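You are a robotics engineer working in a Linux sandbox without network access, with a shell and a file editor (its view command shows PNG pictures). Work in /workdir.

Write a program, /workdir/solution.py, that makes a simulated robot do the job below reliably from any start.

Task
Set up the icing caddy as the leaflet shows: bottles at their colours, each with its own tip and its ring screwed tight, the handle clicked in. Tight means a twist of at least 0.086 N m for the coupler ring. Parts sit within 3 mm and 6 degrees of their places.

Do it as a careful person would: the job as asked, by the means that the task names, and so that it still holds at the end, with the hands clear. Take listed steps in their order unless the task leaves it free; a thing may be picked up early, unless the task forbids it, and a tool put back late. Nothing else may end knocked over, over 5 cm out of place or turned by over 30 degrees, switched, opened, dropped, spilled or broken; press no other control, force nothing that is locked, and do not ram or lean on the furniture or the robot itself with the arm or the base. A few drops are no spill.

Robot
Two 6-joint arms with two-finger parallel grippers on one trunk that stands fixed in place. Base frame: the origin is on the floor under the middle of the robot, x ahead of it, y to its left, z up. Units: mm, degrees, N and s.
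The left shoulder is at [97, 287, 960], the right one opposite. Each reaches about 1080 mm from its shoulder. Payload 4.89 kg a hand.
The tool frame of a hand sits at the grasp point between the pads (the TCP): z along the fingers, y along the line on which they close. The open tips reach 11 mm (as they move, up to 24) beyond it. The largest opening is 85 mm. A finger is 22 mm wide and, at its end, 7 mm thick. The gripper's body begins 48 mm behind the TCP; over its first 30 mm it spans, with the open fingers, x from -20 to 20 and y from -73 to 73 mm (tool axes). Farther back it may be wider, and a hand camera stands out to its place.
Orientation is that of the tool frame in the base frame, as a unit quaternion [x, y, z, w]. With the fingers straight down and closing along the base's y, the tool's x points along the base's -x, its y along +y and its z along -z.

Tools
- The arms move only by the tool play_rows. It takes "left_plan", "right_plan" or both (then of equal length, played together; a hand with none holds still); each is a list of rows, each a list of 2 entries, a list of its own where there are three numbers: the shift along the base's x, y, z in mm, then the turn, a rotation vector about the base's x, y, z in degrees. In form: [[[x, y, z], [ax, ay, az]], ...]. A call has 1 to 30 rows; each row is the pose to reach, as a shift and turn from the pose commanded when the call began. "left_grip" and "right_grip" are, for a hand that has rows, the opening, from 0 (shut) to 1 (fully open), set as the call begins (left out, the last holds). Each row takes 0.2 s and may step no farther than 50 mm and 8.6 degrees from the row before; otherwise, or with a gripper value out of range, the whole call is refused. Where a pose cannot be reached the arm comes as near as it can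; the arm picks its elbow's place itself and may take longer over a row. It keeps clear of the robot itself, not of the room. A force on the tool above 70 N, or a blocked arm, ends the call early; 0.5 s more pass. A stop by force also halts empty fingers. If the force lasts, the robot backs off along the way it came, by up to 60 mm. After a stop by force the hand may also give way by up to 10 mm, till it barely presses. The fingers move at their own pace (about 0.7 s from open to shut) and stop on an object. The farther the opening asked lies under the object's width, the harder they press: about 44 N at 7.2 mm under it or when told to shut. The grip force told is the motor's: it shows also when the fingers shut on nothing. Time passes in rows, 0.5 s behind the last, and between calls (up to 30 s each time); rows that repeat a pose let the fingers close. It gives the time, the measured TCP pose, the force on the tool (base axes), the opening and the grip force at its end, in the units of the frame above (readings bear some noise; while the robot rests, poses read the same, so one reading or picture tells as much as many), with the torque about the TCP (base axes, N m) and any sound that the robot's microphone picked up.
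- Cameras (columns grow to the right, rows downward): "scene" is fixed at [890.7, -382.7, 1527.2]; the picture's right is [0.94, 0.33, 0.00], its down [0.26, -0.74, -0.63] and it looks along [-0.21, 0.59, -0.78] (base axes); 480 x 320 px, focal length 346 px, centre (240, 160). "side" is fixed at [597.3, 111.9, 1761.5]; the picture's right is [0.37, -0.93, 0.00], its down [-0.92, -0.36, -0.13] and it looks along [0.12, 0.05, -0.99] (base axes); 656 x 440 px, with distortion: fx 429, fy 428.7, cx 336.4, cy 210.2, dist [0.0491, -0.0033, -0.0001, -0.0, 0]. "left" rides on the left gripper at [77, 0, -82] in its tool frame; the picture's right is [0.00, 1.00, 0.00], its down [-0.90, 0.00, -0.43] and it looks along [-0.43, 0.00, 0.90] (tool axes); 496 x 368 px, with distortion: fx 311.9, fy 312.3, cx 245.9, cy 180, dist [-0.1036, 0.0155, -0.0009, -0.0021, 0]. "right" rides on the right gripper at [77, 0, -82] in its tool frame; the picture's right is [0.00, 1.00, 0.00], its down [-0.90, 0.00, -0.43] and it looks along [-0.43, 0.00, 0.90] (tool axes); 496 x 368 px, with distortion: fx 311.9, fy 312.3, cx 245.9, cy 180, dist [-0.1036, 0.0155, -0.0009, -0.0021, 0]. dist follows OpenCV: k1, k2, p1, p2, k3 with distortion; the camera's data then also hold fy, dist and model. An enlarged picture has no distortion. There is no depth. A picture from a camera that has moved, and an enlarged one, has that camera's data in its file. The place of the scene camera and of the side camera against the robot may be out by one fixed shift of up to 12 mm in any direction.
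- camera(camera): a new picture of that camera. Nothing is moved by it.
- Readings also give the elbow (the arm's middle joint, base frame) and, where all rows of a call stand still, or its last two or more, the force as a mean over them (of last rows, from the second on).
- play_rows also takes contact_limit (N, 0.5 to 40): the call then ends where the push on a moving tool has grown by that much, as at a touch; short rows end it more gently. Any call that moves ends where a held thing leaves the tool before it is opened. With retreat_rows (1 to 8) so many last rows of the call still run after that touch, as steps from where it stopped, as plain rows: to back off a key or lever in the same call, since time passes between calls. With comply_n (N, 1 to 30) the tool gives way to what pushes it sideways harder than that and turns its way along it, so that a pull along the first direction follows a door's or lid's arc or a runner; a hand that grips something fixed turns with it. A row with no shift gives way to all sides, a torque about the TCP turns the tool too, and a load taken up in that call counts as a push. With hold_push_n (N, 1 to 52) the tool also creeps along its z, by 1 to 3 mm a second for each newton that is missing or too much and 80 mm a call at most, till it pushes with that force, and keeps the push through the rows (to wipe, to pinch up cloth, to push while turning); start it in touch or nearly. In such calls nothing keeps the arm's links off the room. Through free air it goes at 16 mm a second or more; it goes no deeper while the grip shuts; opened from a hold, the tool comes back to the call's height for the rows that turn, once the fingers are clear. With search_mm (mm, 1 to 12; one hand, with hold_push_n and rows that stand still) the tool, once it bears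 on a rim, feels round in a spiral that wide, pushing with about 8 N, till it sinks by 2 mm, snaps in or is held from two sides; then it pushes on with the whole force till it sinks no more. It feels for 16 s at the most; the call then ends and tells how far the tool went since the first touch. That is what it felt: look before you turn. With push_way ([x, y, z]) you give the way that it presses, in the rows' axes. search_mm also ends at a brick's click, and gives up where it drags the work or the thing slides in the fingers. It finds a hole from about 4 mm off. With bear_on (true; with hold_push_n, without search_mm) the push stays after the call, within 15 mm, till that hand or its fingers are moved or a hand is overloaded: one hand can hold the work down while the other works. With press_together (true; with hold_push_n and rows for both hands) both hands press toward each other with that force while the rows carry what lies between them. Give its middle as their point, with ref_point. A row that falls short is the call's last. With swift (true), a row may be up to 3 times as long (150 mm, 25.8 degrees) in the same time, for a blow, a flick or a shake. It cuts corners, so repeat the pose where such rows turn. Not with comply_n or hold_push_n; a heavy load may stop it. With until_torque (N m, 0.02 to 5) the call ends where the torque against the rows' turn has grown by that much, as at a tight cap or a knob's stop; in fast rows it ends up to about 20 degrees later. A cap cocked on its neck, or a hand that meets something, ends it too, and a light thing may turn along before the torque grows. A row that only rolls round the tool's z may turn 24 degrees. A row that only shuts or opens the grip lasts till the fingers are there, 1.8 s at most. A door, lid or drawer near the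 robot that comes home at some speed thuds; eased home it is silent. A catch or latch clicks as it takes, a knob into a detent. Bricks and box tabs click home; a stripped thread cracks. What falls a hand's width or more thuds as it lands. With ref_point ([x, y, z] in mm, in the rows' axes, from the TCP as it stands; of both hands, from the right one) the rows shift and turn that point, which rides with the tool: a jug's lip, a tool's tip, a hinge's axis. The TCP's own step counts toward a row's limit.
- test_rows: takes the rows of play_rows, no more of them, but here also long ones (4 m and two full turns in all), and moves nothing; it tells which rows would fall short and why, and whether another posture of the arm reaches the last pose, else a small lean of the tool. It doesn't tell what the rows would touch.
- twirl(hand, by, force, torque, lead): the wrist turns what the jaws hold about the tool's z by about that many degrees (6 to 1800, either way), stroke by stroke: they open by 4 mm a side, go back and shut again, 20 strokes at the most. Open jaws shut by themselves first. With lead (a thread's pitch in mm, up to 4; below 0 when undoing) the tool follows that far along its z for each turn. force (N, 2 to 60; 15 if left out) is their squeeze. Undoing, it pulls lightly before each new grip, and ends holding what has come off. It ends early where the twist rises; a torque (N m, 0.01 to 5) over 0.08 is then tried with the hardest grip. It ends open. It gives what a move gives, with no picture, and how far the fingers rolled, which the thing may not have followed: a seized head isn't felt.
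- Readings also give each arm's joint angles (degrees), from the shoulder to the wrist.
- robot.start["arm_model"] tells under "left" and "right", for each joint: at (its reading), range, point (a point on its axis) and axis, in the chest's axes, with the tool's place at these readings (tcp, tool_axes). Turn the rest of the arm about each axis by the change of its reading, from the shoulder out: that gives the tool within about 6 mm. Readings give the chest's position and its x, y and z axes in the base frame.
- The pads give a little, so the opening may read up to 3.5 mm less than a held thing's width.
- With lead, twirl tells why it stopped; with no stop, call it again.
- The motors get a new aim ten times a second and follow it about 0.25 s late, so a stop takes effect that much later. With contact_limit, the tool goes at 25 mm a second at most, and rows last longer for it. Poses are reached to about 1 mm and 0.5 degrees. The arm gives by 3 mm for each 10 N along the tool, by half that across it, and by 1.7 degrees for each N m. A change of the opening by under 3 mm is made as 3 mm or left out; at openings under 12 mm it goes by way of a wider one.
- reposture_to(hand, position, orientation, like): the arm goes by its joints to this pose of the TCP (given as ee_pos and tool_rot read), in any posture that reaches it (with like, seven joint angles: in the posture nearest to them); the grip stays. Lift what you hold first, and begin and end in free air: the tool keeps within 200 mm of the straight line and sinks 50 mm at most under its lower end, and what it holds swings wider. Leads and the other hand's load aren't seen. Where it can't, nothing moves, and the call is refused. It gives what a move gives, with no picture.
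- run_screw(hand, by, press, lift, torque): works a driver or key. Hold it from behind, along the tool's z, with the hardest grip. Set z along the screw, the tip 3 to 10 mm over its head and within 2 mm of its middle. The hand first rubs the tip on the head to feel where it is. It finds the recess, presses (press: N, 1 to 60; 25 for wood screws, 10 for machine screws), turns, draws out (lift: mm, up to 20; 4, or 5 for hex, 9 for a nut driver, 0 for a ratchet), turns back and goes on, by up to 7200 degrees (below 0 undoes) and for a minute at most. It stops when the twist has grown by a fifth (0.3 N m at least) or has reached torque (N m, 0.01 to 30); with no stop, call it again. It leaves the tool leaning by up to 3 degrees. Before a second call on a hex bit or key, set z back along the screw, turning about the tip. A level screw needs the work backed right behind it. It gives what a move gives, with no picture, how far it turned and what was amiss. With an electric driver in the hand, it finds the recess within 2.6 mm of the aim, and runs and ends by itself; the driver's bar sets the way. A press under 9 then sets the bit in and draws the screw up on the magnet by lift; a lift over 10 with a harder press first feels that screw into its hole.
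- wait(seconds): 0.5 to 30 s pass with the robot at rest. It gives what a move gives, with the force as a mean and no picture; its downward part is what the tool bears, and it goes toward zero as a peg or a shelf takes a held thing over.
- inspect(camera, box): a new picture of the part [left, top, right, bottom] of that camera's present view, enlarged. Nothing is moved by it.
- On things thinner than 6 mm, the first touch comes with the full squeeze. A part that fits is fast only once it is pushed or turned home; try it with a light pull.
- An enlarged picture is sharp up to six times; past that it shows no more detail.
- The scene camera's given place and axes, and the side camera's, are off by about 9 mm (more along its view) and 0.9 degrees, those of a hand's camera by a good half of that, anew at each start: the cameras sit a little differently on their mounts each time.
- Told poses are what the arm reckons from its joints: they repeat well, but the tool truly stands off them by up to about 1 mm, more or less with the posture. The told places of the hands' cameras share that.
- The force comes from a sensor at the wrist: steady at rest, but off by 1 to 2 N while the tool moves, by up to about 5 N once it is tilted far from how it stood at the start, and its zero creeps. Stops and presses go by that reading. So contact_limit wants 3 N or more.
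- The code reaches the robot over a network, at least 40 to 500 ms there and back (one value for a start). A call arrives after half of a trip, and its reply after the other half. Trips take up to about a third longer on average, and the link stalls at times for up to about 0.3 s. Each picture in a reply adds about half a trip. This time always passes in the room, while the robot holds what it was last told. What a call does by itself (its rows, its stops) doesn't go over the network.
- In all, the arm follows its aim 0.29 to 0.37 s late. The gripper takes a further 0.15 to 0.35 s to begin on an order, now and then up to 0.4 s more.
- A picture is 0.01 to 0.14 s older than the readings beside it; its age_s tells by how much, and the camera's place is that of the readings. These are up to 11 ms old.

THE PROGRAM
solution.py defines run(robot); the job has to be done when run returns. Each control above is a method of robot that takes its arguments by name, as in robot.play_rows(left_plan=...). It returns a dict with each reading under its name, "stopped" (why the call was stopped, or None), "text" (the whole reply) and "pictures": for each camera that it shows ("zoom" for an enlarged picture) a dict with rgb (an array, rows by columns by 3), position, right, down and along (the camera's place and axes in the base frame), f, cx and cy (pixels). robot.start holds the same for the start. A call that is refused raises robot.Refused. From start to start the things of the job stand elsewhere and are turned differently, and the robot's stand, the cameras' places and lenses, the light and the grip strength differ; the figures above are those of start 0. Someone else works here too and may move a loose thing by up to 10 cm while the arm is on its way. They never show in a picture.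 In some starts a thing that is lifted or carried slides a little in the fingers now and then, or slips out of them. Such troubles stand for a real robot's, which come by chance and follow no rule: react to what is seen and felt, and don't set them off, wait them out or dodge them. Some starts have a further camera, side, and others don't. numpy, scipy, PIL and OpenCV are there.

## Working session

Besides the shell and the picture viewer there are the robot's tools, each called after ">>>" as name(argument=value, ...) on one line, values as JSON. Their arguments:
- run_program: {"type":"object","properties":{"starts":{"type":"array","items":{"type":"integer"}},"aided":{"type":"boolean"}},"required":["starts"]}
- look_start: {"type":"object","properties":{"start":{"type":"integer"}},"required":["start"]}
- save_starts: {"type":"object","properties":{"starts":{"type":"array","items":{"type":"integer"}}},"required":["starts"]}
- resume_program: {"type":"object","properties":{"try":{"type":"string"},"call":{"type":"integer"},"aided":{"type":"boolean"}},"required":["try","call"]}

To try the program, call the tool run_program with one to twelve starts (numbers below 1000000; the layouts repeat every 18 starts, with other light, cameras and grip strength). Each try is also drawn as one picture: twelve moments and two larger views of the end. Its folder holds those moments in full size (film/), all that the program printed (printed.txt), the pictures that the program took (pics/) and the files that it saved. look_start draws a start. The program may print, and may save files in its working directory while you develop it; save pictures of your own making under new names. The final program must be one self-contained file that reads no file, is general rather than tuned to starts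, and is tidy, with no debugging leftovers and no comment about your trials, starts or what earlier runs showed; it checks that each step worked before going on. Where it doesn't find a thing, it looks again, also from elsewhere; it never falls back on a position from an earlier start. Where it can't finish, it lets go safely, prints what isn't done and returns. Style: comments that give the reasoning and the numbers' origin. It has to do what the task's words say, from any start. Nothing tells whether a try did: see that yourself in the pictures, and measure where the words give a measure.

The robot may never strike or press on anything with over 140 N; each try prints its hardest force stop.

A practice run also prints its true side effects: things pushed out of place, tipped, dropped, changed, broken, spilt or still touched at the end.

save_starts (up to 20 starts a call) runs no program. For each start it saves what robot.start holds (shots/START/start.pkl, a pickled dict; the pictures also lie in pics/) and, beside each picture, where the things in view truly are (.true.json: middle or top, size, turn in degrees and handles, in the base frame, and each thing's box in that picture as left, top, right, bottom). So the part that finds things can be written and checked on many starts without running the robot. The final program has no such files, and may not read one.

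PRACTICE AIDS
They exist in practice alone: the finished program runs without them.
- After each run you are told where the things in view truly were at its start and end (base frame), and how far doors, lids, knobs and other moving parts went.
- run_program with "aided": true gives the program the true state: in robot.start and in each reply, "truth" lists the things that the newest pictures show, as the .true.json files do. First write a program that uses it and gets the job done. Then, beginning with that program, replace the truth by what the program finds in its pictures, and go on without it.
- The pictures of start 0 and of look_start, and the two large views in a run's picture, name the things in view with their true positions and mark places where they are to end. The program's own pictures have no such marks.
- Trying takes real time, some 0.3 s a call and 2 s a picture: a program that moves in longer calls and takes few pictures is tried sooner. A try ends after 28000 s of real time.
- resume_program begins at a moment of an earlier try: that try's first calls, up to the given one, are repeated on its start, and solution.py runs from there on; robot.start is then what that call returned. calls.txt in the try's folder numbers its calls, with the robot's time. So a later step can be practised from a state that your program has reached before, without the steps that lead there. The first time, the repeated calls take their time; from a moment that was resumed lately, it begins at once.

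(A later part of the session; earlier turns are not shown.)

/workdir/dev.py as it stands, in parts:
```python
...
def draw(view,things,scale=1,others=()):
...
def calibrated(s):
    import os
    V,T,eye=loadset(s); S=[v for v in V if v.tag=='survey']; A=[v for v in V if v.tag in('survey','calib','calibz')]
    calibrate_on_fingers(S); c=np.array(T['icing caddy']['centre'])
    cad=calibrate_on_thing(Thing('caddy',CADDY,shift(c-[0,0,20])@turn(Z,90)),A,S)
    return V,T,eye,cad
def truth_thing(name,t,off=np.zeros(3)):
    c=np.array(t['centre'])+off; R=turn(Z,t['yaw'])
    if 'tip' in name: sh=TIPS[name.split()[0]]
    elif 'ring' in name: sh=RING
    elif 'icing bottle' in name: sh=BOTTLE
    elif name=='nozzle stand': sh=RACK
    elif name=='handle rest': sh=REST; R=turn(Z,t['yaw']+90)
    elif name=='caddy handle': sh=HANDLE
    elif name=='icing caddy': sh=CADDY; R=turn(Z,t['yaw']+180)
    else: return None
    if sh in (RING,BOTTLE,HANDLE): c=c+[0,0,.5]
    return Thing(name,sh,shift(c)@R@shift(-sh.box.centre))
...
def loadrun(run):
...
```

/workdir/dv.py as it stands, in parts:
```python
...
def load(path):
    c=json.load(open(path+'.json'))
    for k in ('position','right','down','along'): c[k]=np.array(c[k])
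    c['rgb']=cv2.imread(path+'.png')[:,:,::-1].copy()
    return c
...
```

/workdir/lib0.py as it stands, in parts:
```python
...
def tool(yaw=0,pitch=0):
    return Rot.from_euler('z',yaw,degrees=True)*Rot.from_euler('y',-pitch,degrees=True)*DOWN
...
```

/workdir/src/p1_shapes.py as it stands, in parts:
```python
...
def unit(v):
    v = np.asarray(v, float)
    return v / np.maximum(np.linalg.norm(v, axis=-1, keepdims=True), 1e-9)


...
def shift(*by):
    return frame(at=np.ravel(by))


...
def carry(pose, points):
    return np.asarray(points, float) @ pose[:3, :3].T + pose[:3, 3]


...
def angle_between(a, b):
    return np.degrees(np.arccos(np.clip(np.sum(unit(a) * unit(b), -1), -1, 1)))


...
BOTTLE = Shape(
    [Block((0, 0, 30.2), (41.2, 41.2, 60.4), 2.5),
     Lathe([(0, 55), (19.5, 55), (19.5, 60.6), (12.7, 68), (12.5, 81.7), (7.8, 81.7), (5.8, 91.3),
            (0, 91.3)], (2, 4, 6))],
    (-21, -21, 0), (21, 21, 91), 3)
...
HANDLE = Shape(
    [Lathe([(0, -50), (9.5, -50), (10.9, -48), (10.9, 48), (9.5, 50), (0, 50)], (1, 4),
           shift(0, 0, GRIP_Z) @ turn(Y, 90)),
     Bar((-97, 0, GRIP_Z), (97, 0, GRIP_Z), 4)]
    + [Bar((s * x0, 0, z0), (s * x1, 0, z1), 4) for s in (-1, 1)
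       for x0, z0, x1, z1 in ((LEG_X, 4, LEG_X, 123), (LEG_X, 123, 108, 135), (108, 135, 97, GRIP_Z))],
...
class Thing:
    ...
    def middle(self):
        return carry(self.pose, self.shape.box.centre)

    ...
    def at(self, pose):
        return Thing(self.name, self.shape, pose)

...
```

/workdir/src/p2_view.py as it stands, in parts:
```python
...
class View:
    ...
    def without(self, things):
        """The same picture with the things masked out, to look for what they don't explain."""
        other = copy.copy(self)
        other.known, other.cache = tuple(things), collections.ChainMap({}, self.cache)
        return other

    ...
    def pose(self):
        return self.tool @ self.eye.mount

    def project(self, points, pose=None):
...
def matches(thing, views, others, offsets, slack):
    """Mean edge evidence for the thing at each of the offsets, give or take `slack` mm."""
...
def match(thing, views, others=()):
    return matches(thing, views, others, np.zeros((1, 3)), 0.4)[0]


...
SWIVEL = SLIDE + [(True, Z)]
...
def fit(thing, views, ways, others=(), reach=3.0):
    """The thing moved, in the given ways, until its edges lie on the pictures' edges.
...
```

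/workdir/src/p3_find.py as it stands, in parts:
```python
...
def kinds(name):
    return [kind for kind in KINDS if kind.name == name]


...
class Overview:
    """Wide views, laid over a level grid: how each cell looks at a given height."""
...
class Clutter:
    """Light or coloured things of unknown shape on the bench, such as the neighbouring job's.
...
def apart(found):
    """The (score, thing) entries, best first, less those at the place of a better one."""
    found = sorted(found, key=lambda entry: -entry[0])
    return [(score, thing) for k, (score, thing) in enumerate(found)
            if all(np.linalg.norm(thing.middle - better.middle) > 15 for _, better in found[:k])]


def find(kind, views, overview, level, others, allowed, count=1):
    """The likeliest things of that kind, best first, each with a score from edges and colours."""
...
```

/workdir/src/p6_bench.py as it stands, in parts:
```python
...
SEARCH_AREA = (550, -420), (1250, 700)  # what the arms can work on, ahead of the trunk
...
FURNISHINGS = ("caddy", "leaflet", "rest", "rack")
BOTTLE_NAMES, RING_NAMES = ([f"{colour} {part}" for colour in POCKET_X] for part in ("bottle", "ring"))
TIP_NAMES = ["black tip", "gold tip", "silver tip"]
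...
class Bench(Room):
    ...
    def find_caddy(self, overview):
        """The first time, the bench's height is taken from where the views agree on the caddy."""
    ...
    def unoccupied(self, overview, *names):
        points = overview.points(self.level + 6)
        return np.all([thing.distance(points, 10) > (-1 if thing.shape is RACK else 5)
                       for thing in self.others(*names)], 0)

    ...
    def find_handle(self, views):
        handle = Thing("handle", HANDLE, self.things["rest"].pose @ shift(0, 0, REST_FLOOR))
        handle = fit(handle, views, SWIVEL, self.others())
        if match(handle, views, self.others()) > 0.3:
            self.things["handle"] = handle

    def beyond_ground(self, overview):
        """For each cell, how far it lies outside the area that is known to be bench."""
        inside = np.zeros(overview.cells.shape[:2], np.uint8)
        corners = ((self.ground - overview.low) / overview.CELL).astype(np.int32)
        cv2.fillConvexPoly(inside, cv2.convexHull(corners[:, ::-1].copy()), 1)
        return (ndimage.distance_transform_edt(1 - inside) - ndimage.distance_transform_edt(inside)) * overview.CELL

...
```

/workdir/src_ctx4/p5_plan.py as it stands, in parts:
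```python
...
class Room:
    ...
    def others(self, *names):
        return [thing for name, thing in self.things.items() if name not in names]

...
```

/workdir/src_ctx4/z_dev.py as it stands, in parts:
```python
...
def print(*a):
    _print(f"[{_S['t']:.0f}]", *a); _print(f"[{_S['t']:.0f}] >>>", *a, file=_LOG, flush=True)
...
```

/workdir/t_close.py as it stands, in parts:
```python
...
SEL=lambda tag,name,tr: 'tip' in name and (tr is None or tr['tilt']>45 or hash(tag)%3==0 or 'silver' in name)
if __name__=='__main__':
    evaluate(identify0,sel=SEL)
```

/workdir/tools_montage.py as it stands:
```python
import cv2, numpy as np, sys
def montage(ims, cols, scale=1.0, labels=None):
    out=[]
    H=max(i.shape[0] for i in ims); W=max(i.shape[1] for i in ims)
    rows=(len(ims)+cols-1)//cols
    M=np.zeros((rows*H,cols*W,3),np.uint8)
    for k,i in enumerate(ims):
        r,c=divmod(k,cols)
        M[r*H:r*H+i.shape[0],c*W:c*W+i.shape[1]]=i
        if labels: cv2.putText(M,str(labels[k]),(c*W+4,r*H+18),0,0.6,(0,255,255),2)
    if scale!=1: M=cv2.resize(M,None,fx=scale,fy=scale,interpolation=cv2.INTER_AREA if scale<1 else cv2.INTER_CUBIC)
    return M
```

```bash
cd /workdir && cat > t_wide.py <<'EOF'
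# runs the survey's finders on the first 9 wide views of aided runs, with perfect close looks replaced by truth proximity
from dev import *
import collections
R=collections.defaultdict(list)
for run in sys.argv[1:]:
    V,job=loadrun(run); b=job.bench; W=V[:9]; T=W[0].truth
    TT={}
    for v in W:
        for x in v.truth or []: TT[x['name']+str(np.round(np.array(x['centre'])/10))]=x
    def err(t):
        key={'handle':'caddy handle','caddy':'icing caddy','rest':'handle rest','rack':'nozzle stand'}.get(t.name) or ('ring' if 'ring' in t.name else t.name.replace(' ',' icing '))
        return min([np.linalg.norm((x['centre']-t.middle)[:2]) for x in TT.values() if key in x['name']],default=-1)
    level=b.level; b.things={}
    ov=Overview(W,*SEARCH_AREA); cad=b.find_caddy(ov); b.things['caddy']=cad; R['caddy'].append((match(cad,W),0,err(cad)))
    for n in list(FURNISHINGS[1:])+BOTTLE_NAMES+RING_NAMES:
        f=find(kinds(n)[0],W,ov,level,b.others(),b.unoccupied(ov)); b.things[n]=f[0][1]
        wrong=[s for s,t in f[1:] if err(t)>12 or n=='leaflet']
        R[n.split()[-1]].append((f[0][0],max(wrong,default=0),err(f[0][1])))
    b.find_handle(W); R['handle'].append((match(b.things['handle'],W,b.others('handle')),0,err(b.things['handle'])))
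    b.ground=np.vstack([carry(t.pose,t.shape.bounds)[:,:2] for t in b.others('leaflet')]); b.wall=b.things['rest'].middle[1]+95
    b.clutter=Clutter(ov.without(b.others()),level)
    for n in TIP_NAMES:
        o=b.others(); w=ov.without(o)
        allowed=(b.unoccupied(w)&(b.beyond_ground(w)<200)&(b.clutter.inside<-12)&(w.cells[...,1]<b.wall))
        f=apart(find(kinds(n)[0],W,w,level,o,allowed,4)); E=[err(t) for s,t in f]; k=int(np.argmin(E))
        R[n].append((f[k][0],k,E[k])); b.things[n]=f[k][1]
for k,v in R.items():
    v=np.array(v); print(k,'score',v[:,0].min().round(2),np.median(v[:,0]).round(2),'wrong/rank max',v[:,1].max().round(2),'err max',v[:,2].max().round(1))
EOF
(python t_wide.py 018_start0 018_start1 018_start2 018_start3 018_start4 018_start6 > /tmp/a.txt & python t_wide.py 019_start7 019_start10 019_start11 019_start13 019_start14 > /tmp/b.txt; wait); cat /tmp/a.txt /tmp/b.txt
```

```text
caddy score 0.62 0.62 wrong/rank max 0.0 err max 1.0
leaflet score 0.62 0.72 wrong/rank max 0.34 err max 4.8
rest score 0.6 0.64 wrong/rank max 0.41 err max 1.6
rack score 0.55 0.6 wrong/rank max 0.32 err max 1.6
bottle score 0.39 0.44 wrong/rank max 0.1 err max 1.3
ring score 0.52 0.58 wrong/rank max 0.12 err max 1.6
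handle score 0.4 0.45 wrong/rank max 0.0 err max 1.3
black tip score 0.36 0.45 wrong/rank max 0.0 err max 1.6
gold tip score 0.29 0.47 wrong/rank max 0.0 err max 1.9
silver tip score 0.23 0.31 wrong/rank max 0.0 err max 1.1
caddy score 0.61 0.65 wrong/rank max 0.0 err max 1.6
leaflet score 0.62 0.73 wrong/rank max 0.36 err max 4.9
rest score 0.64 0.65 wrong/rank max 0.51 err max 1.6
rack score 0.59 0.62 wrong/rank max 0.36 err max 2.3
bottle score 0.39 0.44 wrong/rank max 0.14 err max 1.9
ring score 0.51 0.57 wrong/rank max 0.1 err max 1.5
handle score 0.42 0.48 wrong/rank max 0.0 err max 1.4
black tip score 0.35 0.54 wrong/rank max 0.0 err max 1.0
gold tip score 0.32 0.47 wrong/rank max 0.0 err max 1.7
silver tip score 0.21 0.24 wrong/rank max 0.0 err max 1.4
```

```bash
cd /workdir && cat > t_hand.py <<'EOF'
from dev import *
import collections
def hand_cases(runs):
    for run in runs:
        V,job=loadrun(run)
        for k,v in enumerate(V):
            if v.load is None or v.dist is not None or not v.truth: continue
            held=v.load.at(v.tool@v.load.pose)
            u=v.project(held.middle)
            if np.linalg.norm(u-v.size/2)>0.25*v.size[0] or v.focal[0]<450 and held.shape is not HANDLE and held.shape is not BOTTLE: continue
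            if k+1<len(V) and V[k+1].load is None or k and V[k-1].load is None: first=V[k-1].load is None
            else: first=False
            if first: nominal=v.load
            key={'handle':'caddy handle'}.get(held.name) or ('ring' if 'ring' in held.name else held.name.replace(' ',' icing '))
            c=[t for t in v.truth if key in t['name']]
            if not c or first or k and V[k-1].t>v.t-3 and V[k-1].load is not None and np.allclose(V[k-1].tool,v.tool,atol=0.5): continue
            t=min(c,key=lambda t:np.linalg.norm(t['centre']-held.middle))
            yield f'{run}@{v.t:.0f}',v,nominal.at(v.tool@nominal.pose),t
if __name__=='__main__':
  R=collections.defaultdict(list)
  for tag,v,held,t in hand_cases(sys.argv[1:]):
    if held.shape is HANDLE: continue
    x,y,z=v.tool[:3,:3].T; down=unit(y*y[2]-Z)
    offs=np.arange(-3,18.1,0.5)[:,None]*down
    sc=matches(held,[v],(),offs,slack=0.6)
    h1=fit(held.at(shift(offs[sc.argmax()])@held.pose),[v],[(False,down)],reach=1.5)
    sight=unit(held.middle-v.pose[:3,3])
    h2=fit(h1,[v],[(False,np.cross(y,sight)),(True,y)],reach=2.5)
    m0,m1,m2=[match(h,[v]) for h in(held,h1,h2)]
    d=t['centre']-held.middle
    R[held.name.split()[-1]].append((tag,held.name,d,h1.middle-held.middle,h2.middle-held.middle,h2.tilt,t['tilt'],m0,m1,m2,down@sight))
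  for k,L in R.items():
    print(k,len(L),'m0',np.percentile([r[7] for r in L],[0,50]),'gain2 max',max(r[9]-r[8] for r in L).round(2))
    for r in L:
        if np.linalg.norm(r[2])>2.2 or np.linalg.norm(r[3])>1.8 or r[9]-r[8]>0.08: print('  ',r[0],r[1],'true',r[2].round(1),'sag',r[3][2].round(1),'free',r[4].round(1),'tilt %.0f/%.0f m %.2f %.2f %.2f cos %.2f'%r[5:])
EOF
python t_hand.py 018_start0 018_start1 018_start2 018_start3 018_start4 018_start6 019_start2 019_start3 019_start7 019_start10 019_start11 019_start13 019_start14
```

```text
bottle 39 m0 [0.12 0.37] gain2 max 0.02
   018_start1@109 blue bottle true [-0.9 -1.4 -1.9] sag -0.4 free [-0.  -0.  -0.4] tilt 0/0 m 0.36 0.36 0.36 cos 0.68
   019_start7@272 pink bottle true [-0.1  1.1 -5.8] sag -5.2 free [-0.1  0.  -5.3] tilt 1/1 m 0.12 0.33 0.34 cos 0.70
   019_start14@292 green bottle true [ 0.7 -0.7 -2.9] sag -3.5 free [ 0.  -0.  -3.5] tilt 0/0 m 0.20 0.38 0.38 cos 0.82
tip 55 m0 [0.11 0.45] gain2 max 0.14
   018_start0@288 black tip true [ 1.2 -0.9  0.6] sag 3.4 free [-0.5  0.3  2.5] tilt 106/101 m 0.20 0.27 0.32 cos 0.48
   018_start1@236 black tip true [ 0.1 -1.5 -1.7] sag 0.9 free [ 0.  -0.   0.9] tilt 1/0 m 0.45 0.52 0.52 cos 0.74
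   018_start1@343 gold tip true [-2.1  2.7 -4.2] sag 1.2 free [-1.   1.   1.6] tilt 3/1 m 0.11 0.14 0.28 cos 0.97
   018_start1@445 gold tip true [-0.4 -1.3 -2.3] sag -0.8 free [-0.   0.  -0.9] tilt 1/0 m 0.30 0.32 0.31 cos 0.66
   018_start2@317 gold tip true [-1.  -1.  -0.7] sag 1.0 free [-0.6 -0.6  1.1] tilt 96/100 m 0.50 0.49 0.60 cos 1.00
   019_start2@464 gold tip true [-1.3 -0.6 -0.6] sag -5.8 free [-0.2 -0.2 -5.7] tilt 97/100 m 0.44 0.45 0.48 cos 1.00
   019_start11@466 silver tip true [-0.8 -1.1 -1.9] sag -2.2 free [ 0.1 -0.  -2.1] tilt 2/2 m 0.37 0.46 0.47 cos 0.51
   019_start14@426 gold tip true [ 0.6 -0.2 -2.2] sag -2.4 free [-0.   0.  -2.4] tilt 1/0 m 0.13 0.38 0.38 cos 0.58
ring 38 m0 [-0.06  0.47] gain2 max 0.02
   018_start3@382 blue ring true [-0.1 -0.2 10.1] sag -8.8 free [-0.2  0.1 -9. ] tilt 1/0 m -0.06 0.19 0.20 cos 0.66
   019_start3@1045 pink ring true [-1.4 -1.   2.9] sag 2.4 free [0.  0.  2.5] tilt 0/0 m 0.12 0.50 0.50 cos 0.74
```

```bash
cd /workdir && cat > t_x.py <<'EOF'
from t_hand import *
ims=[]
for tag,v,held,t in hand_cases(['018_start0','018_start1','018_start2','018_start3','019_start2']):
    if tag in('018_start0@288','018_start1@343','018_start2@317','019_start2@464','018_start3@382','018_start1@445'):
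        ims.append(draw(v,[held])); print(tag,t['tilt'],v.opening,angle_between(v.tool[:3,2],-Z).round())
cv2.imwrite('v/a.png',montage(ims,3))
EOF
python t_x.py; grep -n -A7 "^\[3[12].\] TAKE gold" runs/018_start1/log.txt | cut -c1-220
```

```text
018_start0@288 101 21.6 24.0
018_start1@343 1 13.6 50.0
018_start1@445 0 16.7 6.0
018_start2@317 100 21.6 36.0
018_start3@382 0 32.8 12.0
019_start2@464 100 21.6 36.0
49:[310] TAKE gold tip right cost 31.6 open 32 lean 50 yaw 165 -> lean 50 yaw -45 [670.  136.  741.3]
50-[319]   refit gold tip d [-2.8  0.6  0. ] turn [0. 0. 0.] m 0.46 #34
51-[330]   in hand gold tip d [-1.7  0.   2.5] turn [-0.  1.  0.] m 0.20->0.25 w 15.2 g 18.8 #35 TRUE d [-0.   0.4  2.2] tilt 0 (believed 0)
52-[343]   in hand gold tip d [ 1.9 -0.  -0. ] turn [-0.   0.8  0. ] m 0.12->0.28 w 13.6 g 17.6 #36 TRUE d [-1.   0.4  5.3] tilt 1 (believed 0)
53-[353]     r [684.  122.1 770.7] F [-0.3 -3.6  1.3] Tz -0.24 w 13.6 g 16.9 | touch 
54-[353]   lowered 4.1
55-[421]   close gold tip [670.  138.1 758.3] tilt 0 edges 0.52 colour 0.95
56-[421]       caddy:0.50/0.23 leaflet:0.74/0.31/0.31 rest:0.66/0.33/0.00 rack:0.59/0.39/0.33 pink ring:0.56/0.54/0.54 green ring:0.54/0.54/0.09 blue ring:0.54/0.09 gold tip:0.48/0.17/0.10
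```

View /workdir/v/a.png

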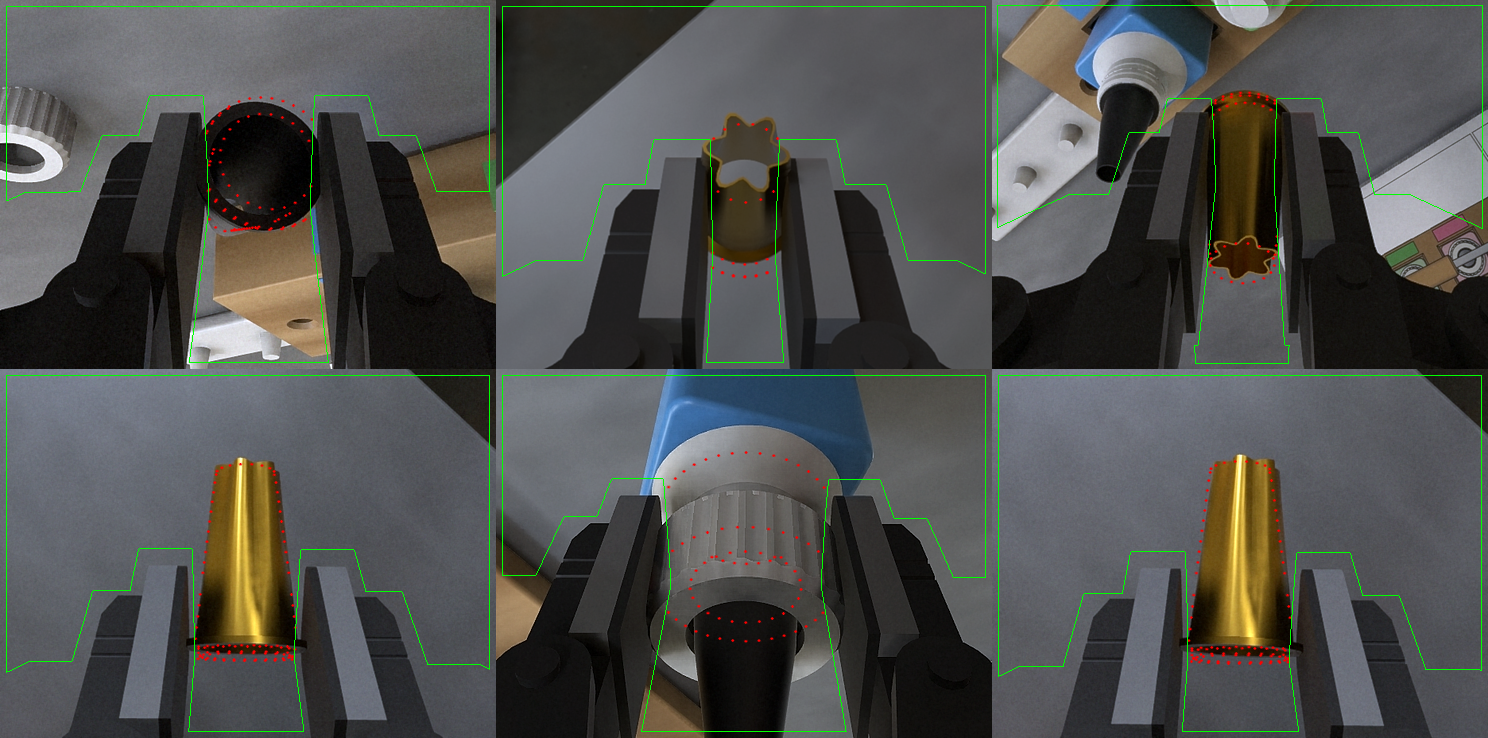

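```bash
cd /workdir && cat > slips.py <<'EOF'
import sys,glob,re
for pat in sys.argv[1:]:
  for f in sorted(glob.glob(f'runs/{pat}*/log.txt')):
    take=None; out=[]
    for l in open(f):
        m=re.match(r'\[(\d+)\] TAKE (\w+ ?\w*) (left|right).*lean (\d+) yaw \S+ ->',l)
        if m: take=(int(m.group(1)),m.group(2),m.group(4)); tg=None
        m=re.match(r'\[(\d+)\]   refit (\w+ ?\w*) d',l)
        if m and take and m.group(2)==take[1] and tg is None: tg=int(m.group(1))
        if 'left the tool' in l or 'slipped' in l:
            t=int(re.match(r'\[(\d+)\]',l).group(1)); p=re.search(r'[lr] \[([^\]]*)\]',l)
            if 'left the tool' in l: out.append(f"{take[1]} +{t-(tg or take[0])}s at {[round(float(x)) for x in p.group(1).split()]}")
    if out: print(f.split('/')[1],'; '.join(out))
EOF
python slips.py 015 016 017 018 019
```

```text
Traceback (most recent call last):
  File "/workdir/slips.py", line 12, in <module>
    if 'left the tool' in l: out.append(f"{take[1]} +{t-(tg or take[0])}s at {[round(float(x)) for x in p.group(1).split()]}")
                                                                                                        ^^^^^^^
AttributeError: 'NoneType' object has no attribute 'group'
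```

```bash
cd /workdir && sed -i "s/if 'left the tool' in l: out/if 'left the tool' in l and p: out/" slips.py && python slips.py 015 016 017 018 019; grep -h -B3 "left the tool" runs/019_start2/log.txt runs/019_start1[0-4]/log.txt | cut -c1-150 | head -24
```

```text
017_start1 gold tip +12s at [672, 137, 834]
017_start3 gold tip +16s at [912, -126, 834]
018_start2 green ring +15s at [834, 280, 928]
019_start11 gold tip +20s at [885, 66, 929]; pink ring +18s at [715, 83, 828]; pink ring +16s at [726, -60, 833]
019_start13 silver tip +10s at [731, -34, 767]
019_start14 green ring +16s at [683, 90, 829]
019_start2 gold tip +15s at [726, 354, 825]; gold tip +16s at [797, 353, 865]
019_start3 pink ring +16s at [760, 84, 814]
[614] TAKE gold tip left cost 9.9 open 32 lean 59 yaw -138 -> lean 40 yaw 15 [886.2 299.5 833.7]
[627]   refit gold tip d [-0.2  0.1  0. ] turn [ 0.   0.  -0.1] m 0.36 #57
[640]   in hand gold tip d [ 1.5  0.  -1.4] turn [-0.   0.2 -0. ] m 0.28->0.37 w 15.9 g 19.4 #58 TRUE d [-0.6 -0.4 -0.2] tilt 100 (believed 100)
[642]     l [725.8 354.2 825.3] F [-2.7 -1.7 -2.5] Tz -0.12 w 12.3 g 0.0 | stopped in row 7 (left hand): the held thing left the tool; the commanded p
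[642] >>> Setback: the left arm was stopped: stopped in row 7 (left hand): the held thing left the tool; the commanded pose is now the measured one.
--
[1059] TAKE gold tip left cost 9.6 open 32 lean 59 yaw -125 -> lean 40 yaw -15 [885.7 300.2 833.7]
[1072]   refit gold tip d [-0.4 -0.7  0. ] turn [-0.  -0.   0.4] m 0.34 #108
[1082]   in hand gold tip d [-0.7 -0.   0.9] turn [ 0.   1.8 -0. ] m 0.32->0.32 w 16.5 g 19.3 #109 TRUE d [-0.4  0.  -0.1] tilt 100 (believed 99)
[1088]     l [797.1 352.8 865.4] F [-0.5  1.2  0.3] Tz -0.02 w 11.1 g 0.0 | stopped in row 11 (left hand): the held thing left the tool; the commanded
[1088] >>> Setback: the left arm was stopped: stopped in row 11 (left hand): the held thing left the tool; the commanded pose is now the measured one.
--
[489] TAKE gold tip left cost 6.0 open 32 lean 20 yaw -15 -> lean 20 yaw -15 [837.5 200.3 834.2]
[494]   refit gold tip d [ 0.2 -0.2  0. ] turn [0. 0. 0.] m 0.46 #43
[507]   in hand gold tip d [-0.9  0.   1.5] turn [-0.   1.2 -0. ] m 0.29->0.32 w 16.5 g 20.1 #44 TRUE d [ 1.4 -0.9  0.3] tilt 0 (believed 0)
[514]     l [884.6  65.9 929.4] F [ 0.8 -0.5  1.2] Tz -0.01 w 11.6 g 0.1 | stopped in row 7 (left hand): the held thing left the tool; the commanded p
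[514] >>> Setback: the left arm was stopped: stopped in row 7 (left hand): the held thing left the tool; the commanded pose is now the measured one.
--
[946] TAKE pink ring left cost 5.5 open 52 lean 6 yaw -15 -> lean 6 yaw -16 [837.3 266.4 827.2]
[953]   refit pink ring d [-0.2  0.1  0. ] turn [ 0.  0. -0.] m 0.45 #72
[968]   in hand pink ring d [-0.3  0.   0.5] turn [-0.  -0.1 -0. ] m 0.38->0.38 w 32.7 g 19.5 #73 TRUE d [ 0.2 -0.4  0.2] tilt 0 (believed 0)
[971]     l [715.   83.4 827.7] F [ 0.1 -0.6 -0.4] Tz -0.02 w 28.4 g 0.1 | stopped in row 6 (left hand): the held thing left the tool; the commanded p
[971] >>> Setback: the left arm was stopped: stopped in row 6 (left hand): the held thing left the tool; the commanded pose is now the measured one.
--
```

```bash
cd /workdir && for r in 018_start2 019_start11 019_start2; do grep -A40 "left the tool; the commanded p$" runs/$r/log.txt | grep -E "left the tool; the commanded p$|^\[[0-9]+\]       caddy \[" | cut -c1-330 | sed -e 's/leaflet.*rack/rack/; s/|.*//' | head -8; done; ls runs/018_start2 | grep -v "^d[0-9]"; grep -n "green ring\|coupler" runs/018_start2/log.txt | sed -n 1,12p | cut -c1-200
```

```text
calls.txt
dev.pkl
film
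film.png
log.txt
pics
printed.txt
solution.py
4:[94]       caddy:0.56 leaflet:0.67/0.35 rest:0.65/0.33/0.00 rack:0.56/0.32 pink bottle:0.46/0.06/0.04 green bottle:0.43 blue bottle:0.45/0.05/0.01 pink ring:0.59/0.58/0.58 green ring:0.58/0.58/0.06 
6:[94]       caddy [886. 300. 760.]; leaflet [1139.  349.  864.]; rest [867. 579. 757.]; rack [937.  60. 751.]; pink bottle [766. 372. 786.]; green bottle [788. 475. 786.]; blue bottle [982. 450. 786.
56:[390]       caddy:0.49/0.23 leaflet:0.76/0.35/0.33 rest:0.64/0.44/0.35 rack:0.60/0.28/0.07 pink ring:0.59/0.59/0.56 green ring:0.59/0.56/0.09 blue ring:0.56/0.09 gold tip:0.27/0.00/0.00
58:[390]       caddy [886. 300. 760.]; leaflet [1138.  349.  864.]; rest [867. 579. 757.]; rack [937.  59. 751.]; pink ring [754. 170. 749.]; green ring [758. 248. 749.]; blue ring [793.   3. 749.]; h
157:[921] TAKE green ring left cost 5.6 open 52 lean 6 yaw -0 -> lean 6 yaw 59 [885.6 300.6 826.5]
158:[927]   refit green ring d [0.2 0.2 0. ] turn [ 0.  0. -0.] m 0.45 #65
159:[937]   in hand green ring d [ 0.2 -0.   0.3] turn [ 0.   0.4 -0. ] m 0.36->0.40 w 33.6 g 19.0 #66 TRUE d [ 0.6  0.5 -0.3] tilt 0 (believed 0)
162:[982]       caddy:0.46/0.20 leaflet:0.74/0.36/0.35 rest:0.62/0.36/0.30 rack:0.60/0.30/0.29 green ring:0.08/0.08/0.07
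165:[982] >>> Setback: the green ring isn't in sight.
166:[1028]       caddy:0.48/0.22 leaflet:0.74/0.32/0.31 rest:0.64/0.33/0.00 rack:0.61/0.29/0.23 green ring:0.09/0.07/0.06
169:[1028] >>> Setback: the green ring isn't in sight.
170:[1075]       caddy:0.48 leaflet:0.74/0.39/0.38 rest:0.65/0.43/0.34 rack:0.59/0.38/0.32 green ring:0.09/0.08/0.08
```

```bash
cd /workdir && cat > t_x.py <<'EOF'
from dev import *
V,job=loadrun('018_start2')
W=[v for v in V if 945<v.t<985 and v.dist is not None]
print([ (x['centre'],x['tilt']) for x in W[-1].truth if 'ring' in x['name']])
cv2.imwrite('v/a.png',montage([draw(v,[]) for v in W[-9:]][2:8],3))
EOF
python t_x.py
```

```text
[([760.0, 290.0, 757.0], 90), ([886.0, 366.0, 830.0], 0), ([886.0, 234.0, 830.0], 0)]
```

View /workdir/v/a.png

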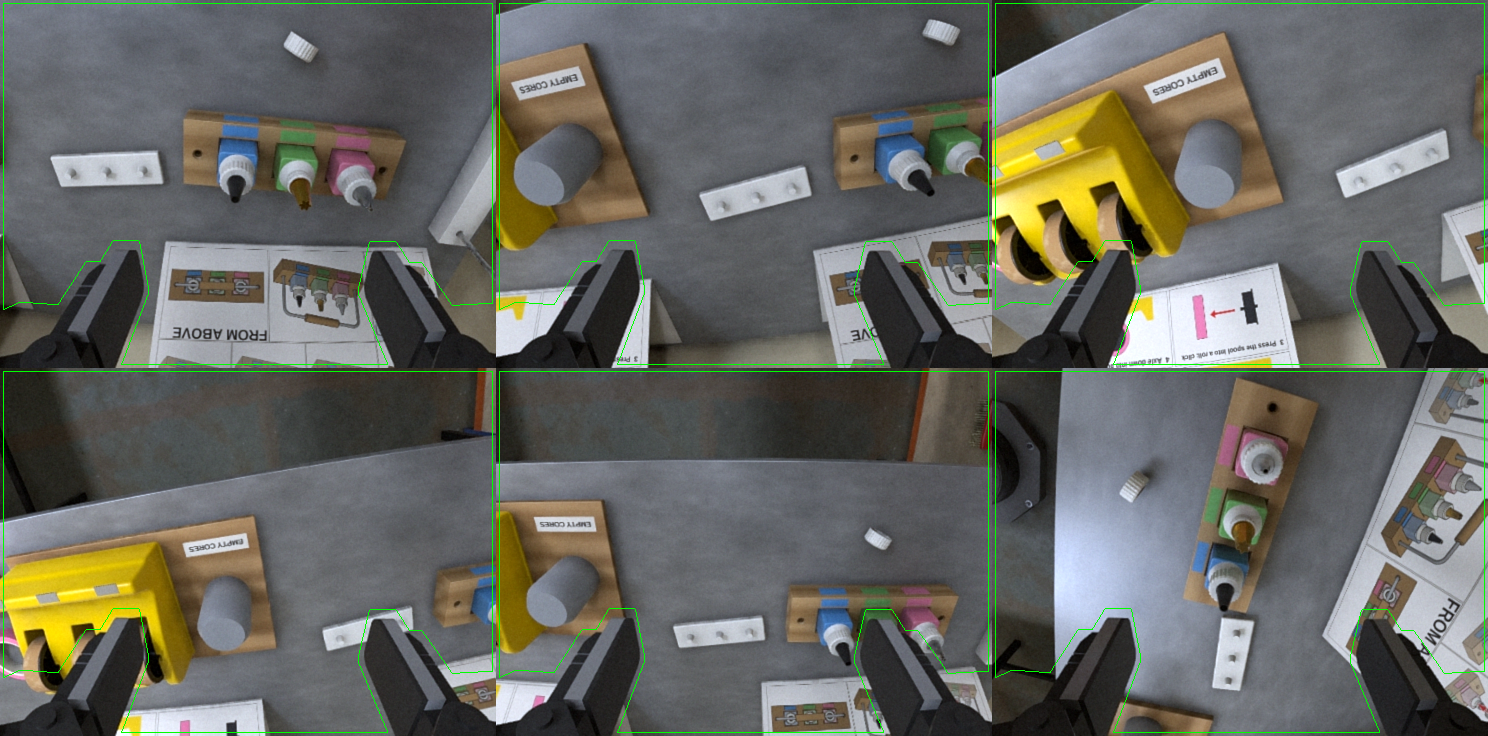

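```bash
cd /workdir && grep -n -B3 -A1 "Setback" runs/019_start10/log.txt | cut -c1-200 | tail -24; grep -h "refit handle" runs/01[89]*/log.txt | cut -c1-120 | awk 'NR%2==0' | head -12
```

```text
48-[396]   refit black tip d [-0.6 -0.3  0. ] turn [-0. -0. -0.] m 0.50 #36
49-[396] TAKE silver tip left cost 5.4 open 32 lean 12 yaw 0 -> lean 12 yaw 1 [836.2 316.4 834.5]
50-[400]   refit silver tip d [ 0.4 -0.   0. ] turn [0. 0. 0.] m 0.48 #37
51:[414] >>> Setback: the fingers didn't close on the silver tip.
52-[482]   close pink ring [713.1  43.3 748.3] tilt 0 edges 0.52 colour 1.00
--
201-[1303]   stroke 8 -11.1 F [ 0.7 -0.3 -1. ] T 0.0 -0.02 g 35.4
202-[1309]   refit green bottle d [0.1 0.2 0. ] turn [ 0.  -0.   0.3] m 0.56 #91
203-[1309]   refit green ring d [0. 0. 0.] turn [0. 0. 0.] m 0.26 #92
204:[1309] >>> Setback: the green ring isn't where it was.
205-[1353]       caddy:0.47 leaflet:0.69/0.38/0.36 rest:0.65/0.46/0.34 rack:0.61/0.36/0.35
--
254-[1501]   lowered 0.3
255-[1511]     l [829.3 248.1 903.7] F [ 4.7  0.2 16.6] Tz -0.12 w 21.1 g 40.8 |  ['heard: snap']
256-[1527]   refit handle d [0. 0. 0.] turn [0. 0. 0.] m 0.14 #110
257:[1527] >>> Setback: the handle isn't where it was.
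258-[1566]       caddy:0.43 leaflet:0.62/0.32/0.24 rest:0.67/0.43/0.30 rack:0.57/0.17/0.00
[1060]   refit handle d [-0.2  0.5  0. ] turn [-0.   0.   0.2] m 0.29 #79
[1199]   refit handle d [-1.3  0.1 -0. ] turn [ 0.  -0.  -0.1] m 0.35 #79
[1115]   refit handle d [-0.4  0.3 -0. ] turn [-0.  -0.   0.1] m 0.30 #74
[953]   refit handle d [ 0.1  0.  -0. ] turn [-0.   0.   0.1] m 0.38 #74
[1527]   refit handle d [0. 0. 0.] turn [0. 0. 0.] m 0.14 #110
[1824]   refit handle d [-0.5  0.   0. ] turn [-0. -0.  0.] m 0.38 #115
[2382]   refit handle d [-0.1  0.4  0. ] turn [-0.   0.   0.1] m 0.31 #212
[1339]   refit handle d [-0.6  0.5  0. ] turn [ 0.  -0.  -0.3] m 0.36 #88
[1629]   refit handle d [-1.8  0.7 -0. ] turn [ 0.   0.  -0.4] m 0.43 #98
[1534]   refit handle d [-0.6  0.4 -0. ] turn [-0.   0.   0.1] m 0.35 #93
```

```bash
cd /workdir && sed -n 244,256p runs/019_start10/log.txt | cut -c1-200; cat > t_x.py <<'EOF'
from dev import *
V,job=loadrun('019_start10'); ims=[]
for t,n in ((400,'silver tip'),(1309,'green ring'),(1527,'handle')):
    v=[v for v in V if v.t<=t+.5][-1]; th=v.things[n]; o=[x for k,x in v.things.items() if k!=n]
    f=fit(th,[v],SWIVEL,o,reach=4)
    print(n,th.middle,match(th,[v],o),f.middle,match(f,[v],o),[(x['centre'],x['tilt'],x['yaw']) for x in v.truth if n.split()[-1] in x['name'] and np.linalg.norm(x['centre']-th.middle)<30], v.things['caddy'].middle,[(x['centre'],x['yaw']) for x in v.truth if x['name']=='icing caddy'])
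    ims.append(draw(v,[th],others=o))
cv2.imwrite('v/a.png',montage(ims,3))
EOF
python t_x.py
```

```text
[1472]      roll scores [28 27 26 25 26 28 29 30 31 32 33 31 29 31 30 27 25]
[1472]   refit caddy d [-0.   0.   0.3] turn [ 0.  0. -0.] m 0.49 #106
[1483]     l [834.9 249.8 924.1] F [ 0.7  0.6 -0.9] Tz -0.01 w 21.6 g 41.0 | touch 
[1483]   lowered 16.4
[1483]   in hand handle d [ 0.3 -1.4 -0.6] turn [1.4 0.1 0.4] m 0.25->0.26 w 21.6 g 41.0 #107 TRUE d [ 2.4  2.2 -2.9] tilt 2 (believed 0)
[1483]      roll scores [21 23 25 25 25 26 25 25 26 25 24 24 24 23 23 23 22]
[1487]   in hand handle d [-1.   0.9  0.2] turn [-1.  -0.8 -0.3] m 0.31->0.33 w 21.6 g 41.0 #108 TRUE d [ 1.1  3.3 -2. ] tilt 3 (believed 0)
[1487]      roll scores [29 29 29 29 30 31 30 30 32 32 33 31 31 32 32 30 27]
[1487]   refit caddy d [-0.  -0.2 -0.1] turn [ 0.  0. -0.] m 0.48 #109
[1501]     l [829.1 248.4 907.9] F [ 2.5  0.3 -0.1] Tz -0.08 w 21.1 g 40.4 | touch 
[1501]   lowered 0.3
[1511]     l [829.3 248.1 903.7] F [ 4.7  0.2 16.6] Tz -0.12 w 21.1 g 40.8 |  ['heard: snap']
[1527]   refit handle d [0. 0. 0.] turn [0. 0. 0.] m 0.14 #110
silver tip [798.29 -14.48 756.84] 0.4818900980087141 [798.7  -14.53 756.84] 0.485808885828048 [([799.0, -15.0, 757.0], 0, 176.0)] [835.72 250.1  760.47] [([836.0, 250.0, 760.0], -90.0)]
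green ring [836.1  249.76 828.92] 0.29950689831692834 [836.61 249.53 828.92] 0.37731119336837143 [([837.0, 250.0, 830.0], 0, 83.0)] [835.92 249.74 759.52] [([836.0, 250.0, 760.0], -90.0)]
handle [835.83 249.78 835.31] 0.19402626635026304 [833.17 248.58 835.31] 0.3453068119775583 [([833.0, 251.0, 836.0], 0, -90.0)] [835.83 249.78 759.81] [([833.0, 251.0, 760.0], -90.0)]
```

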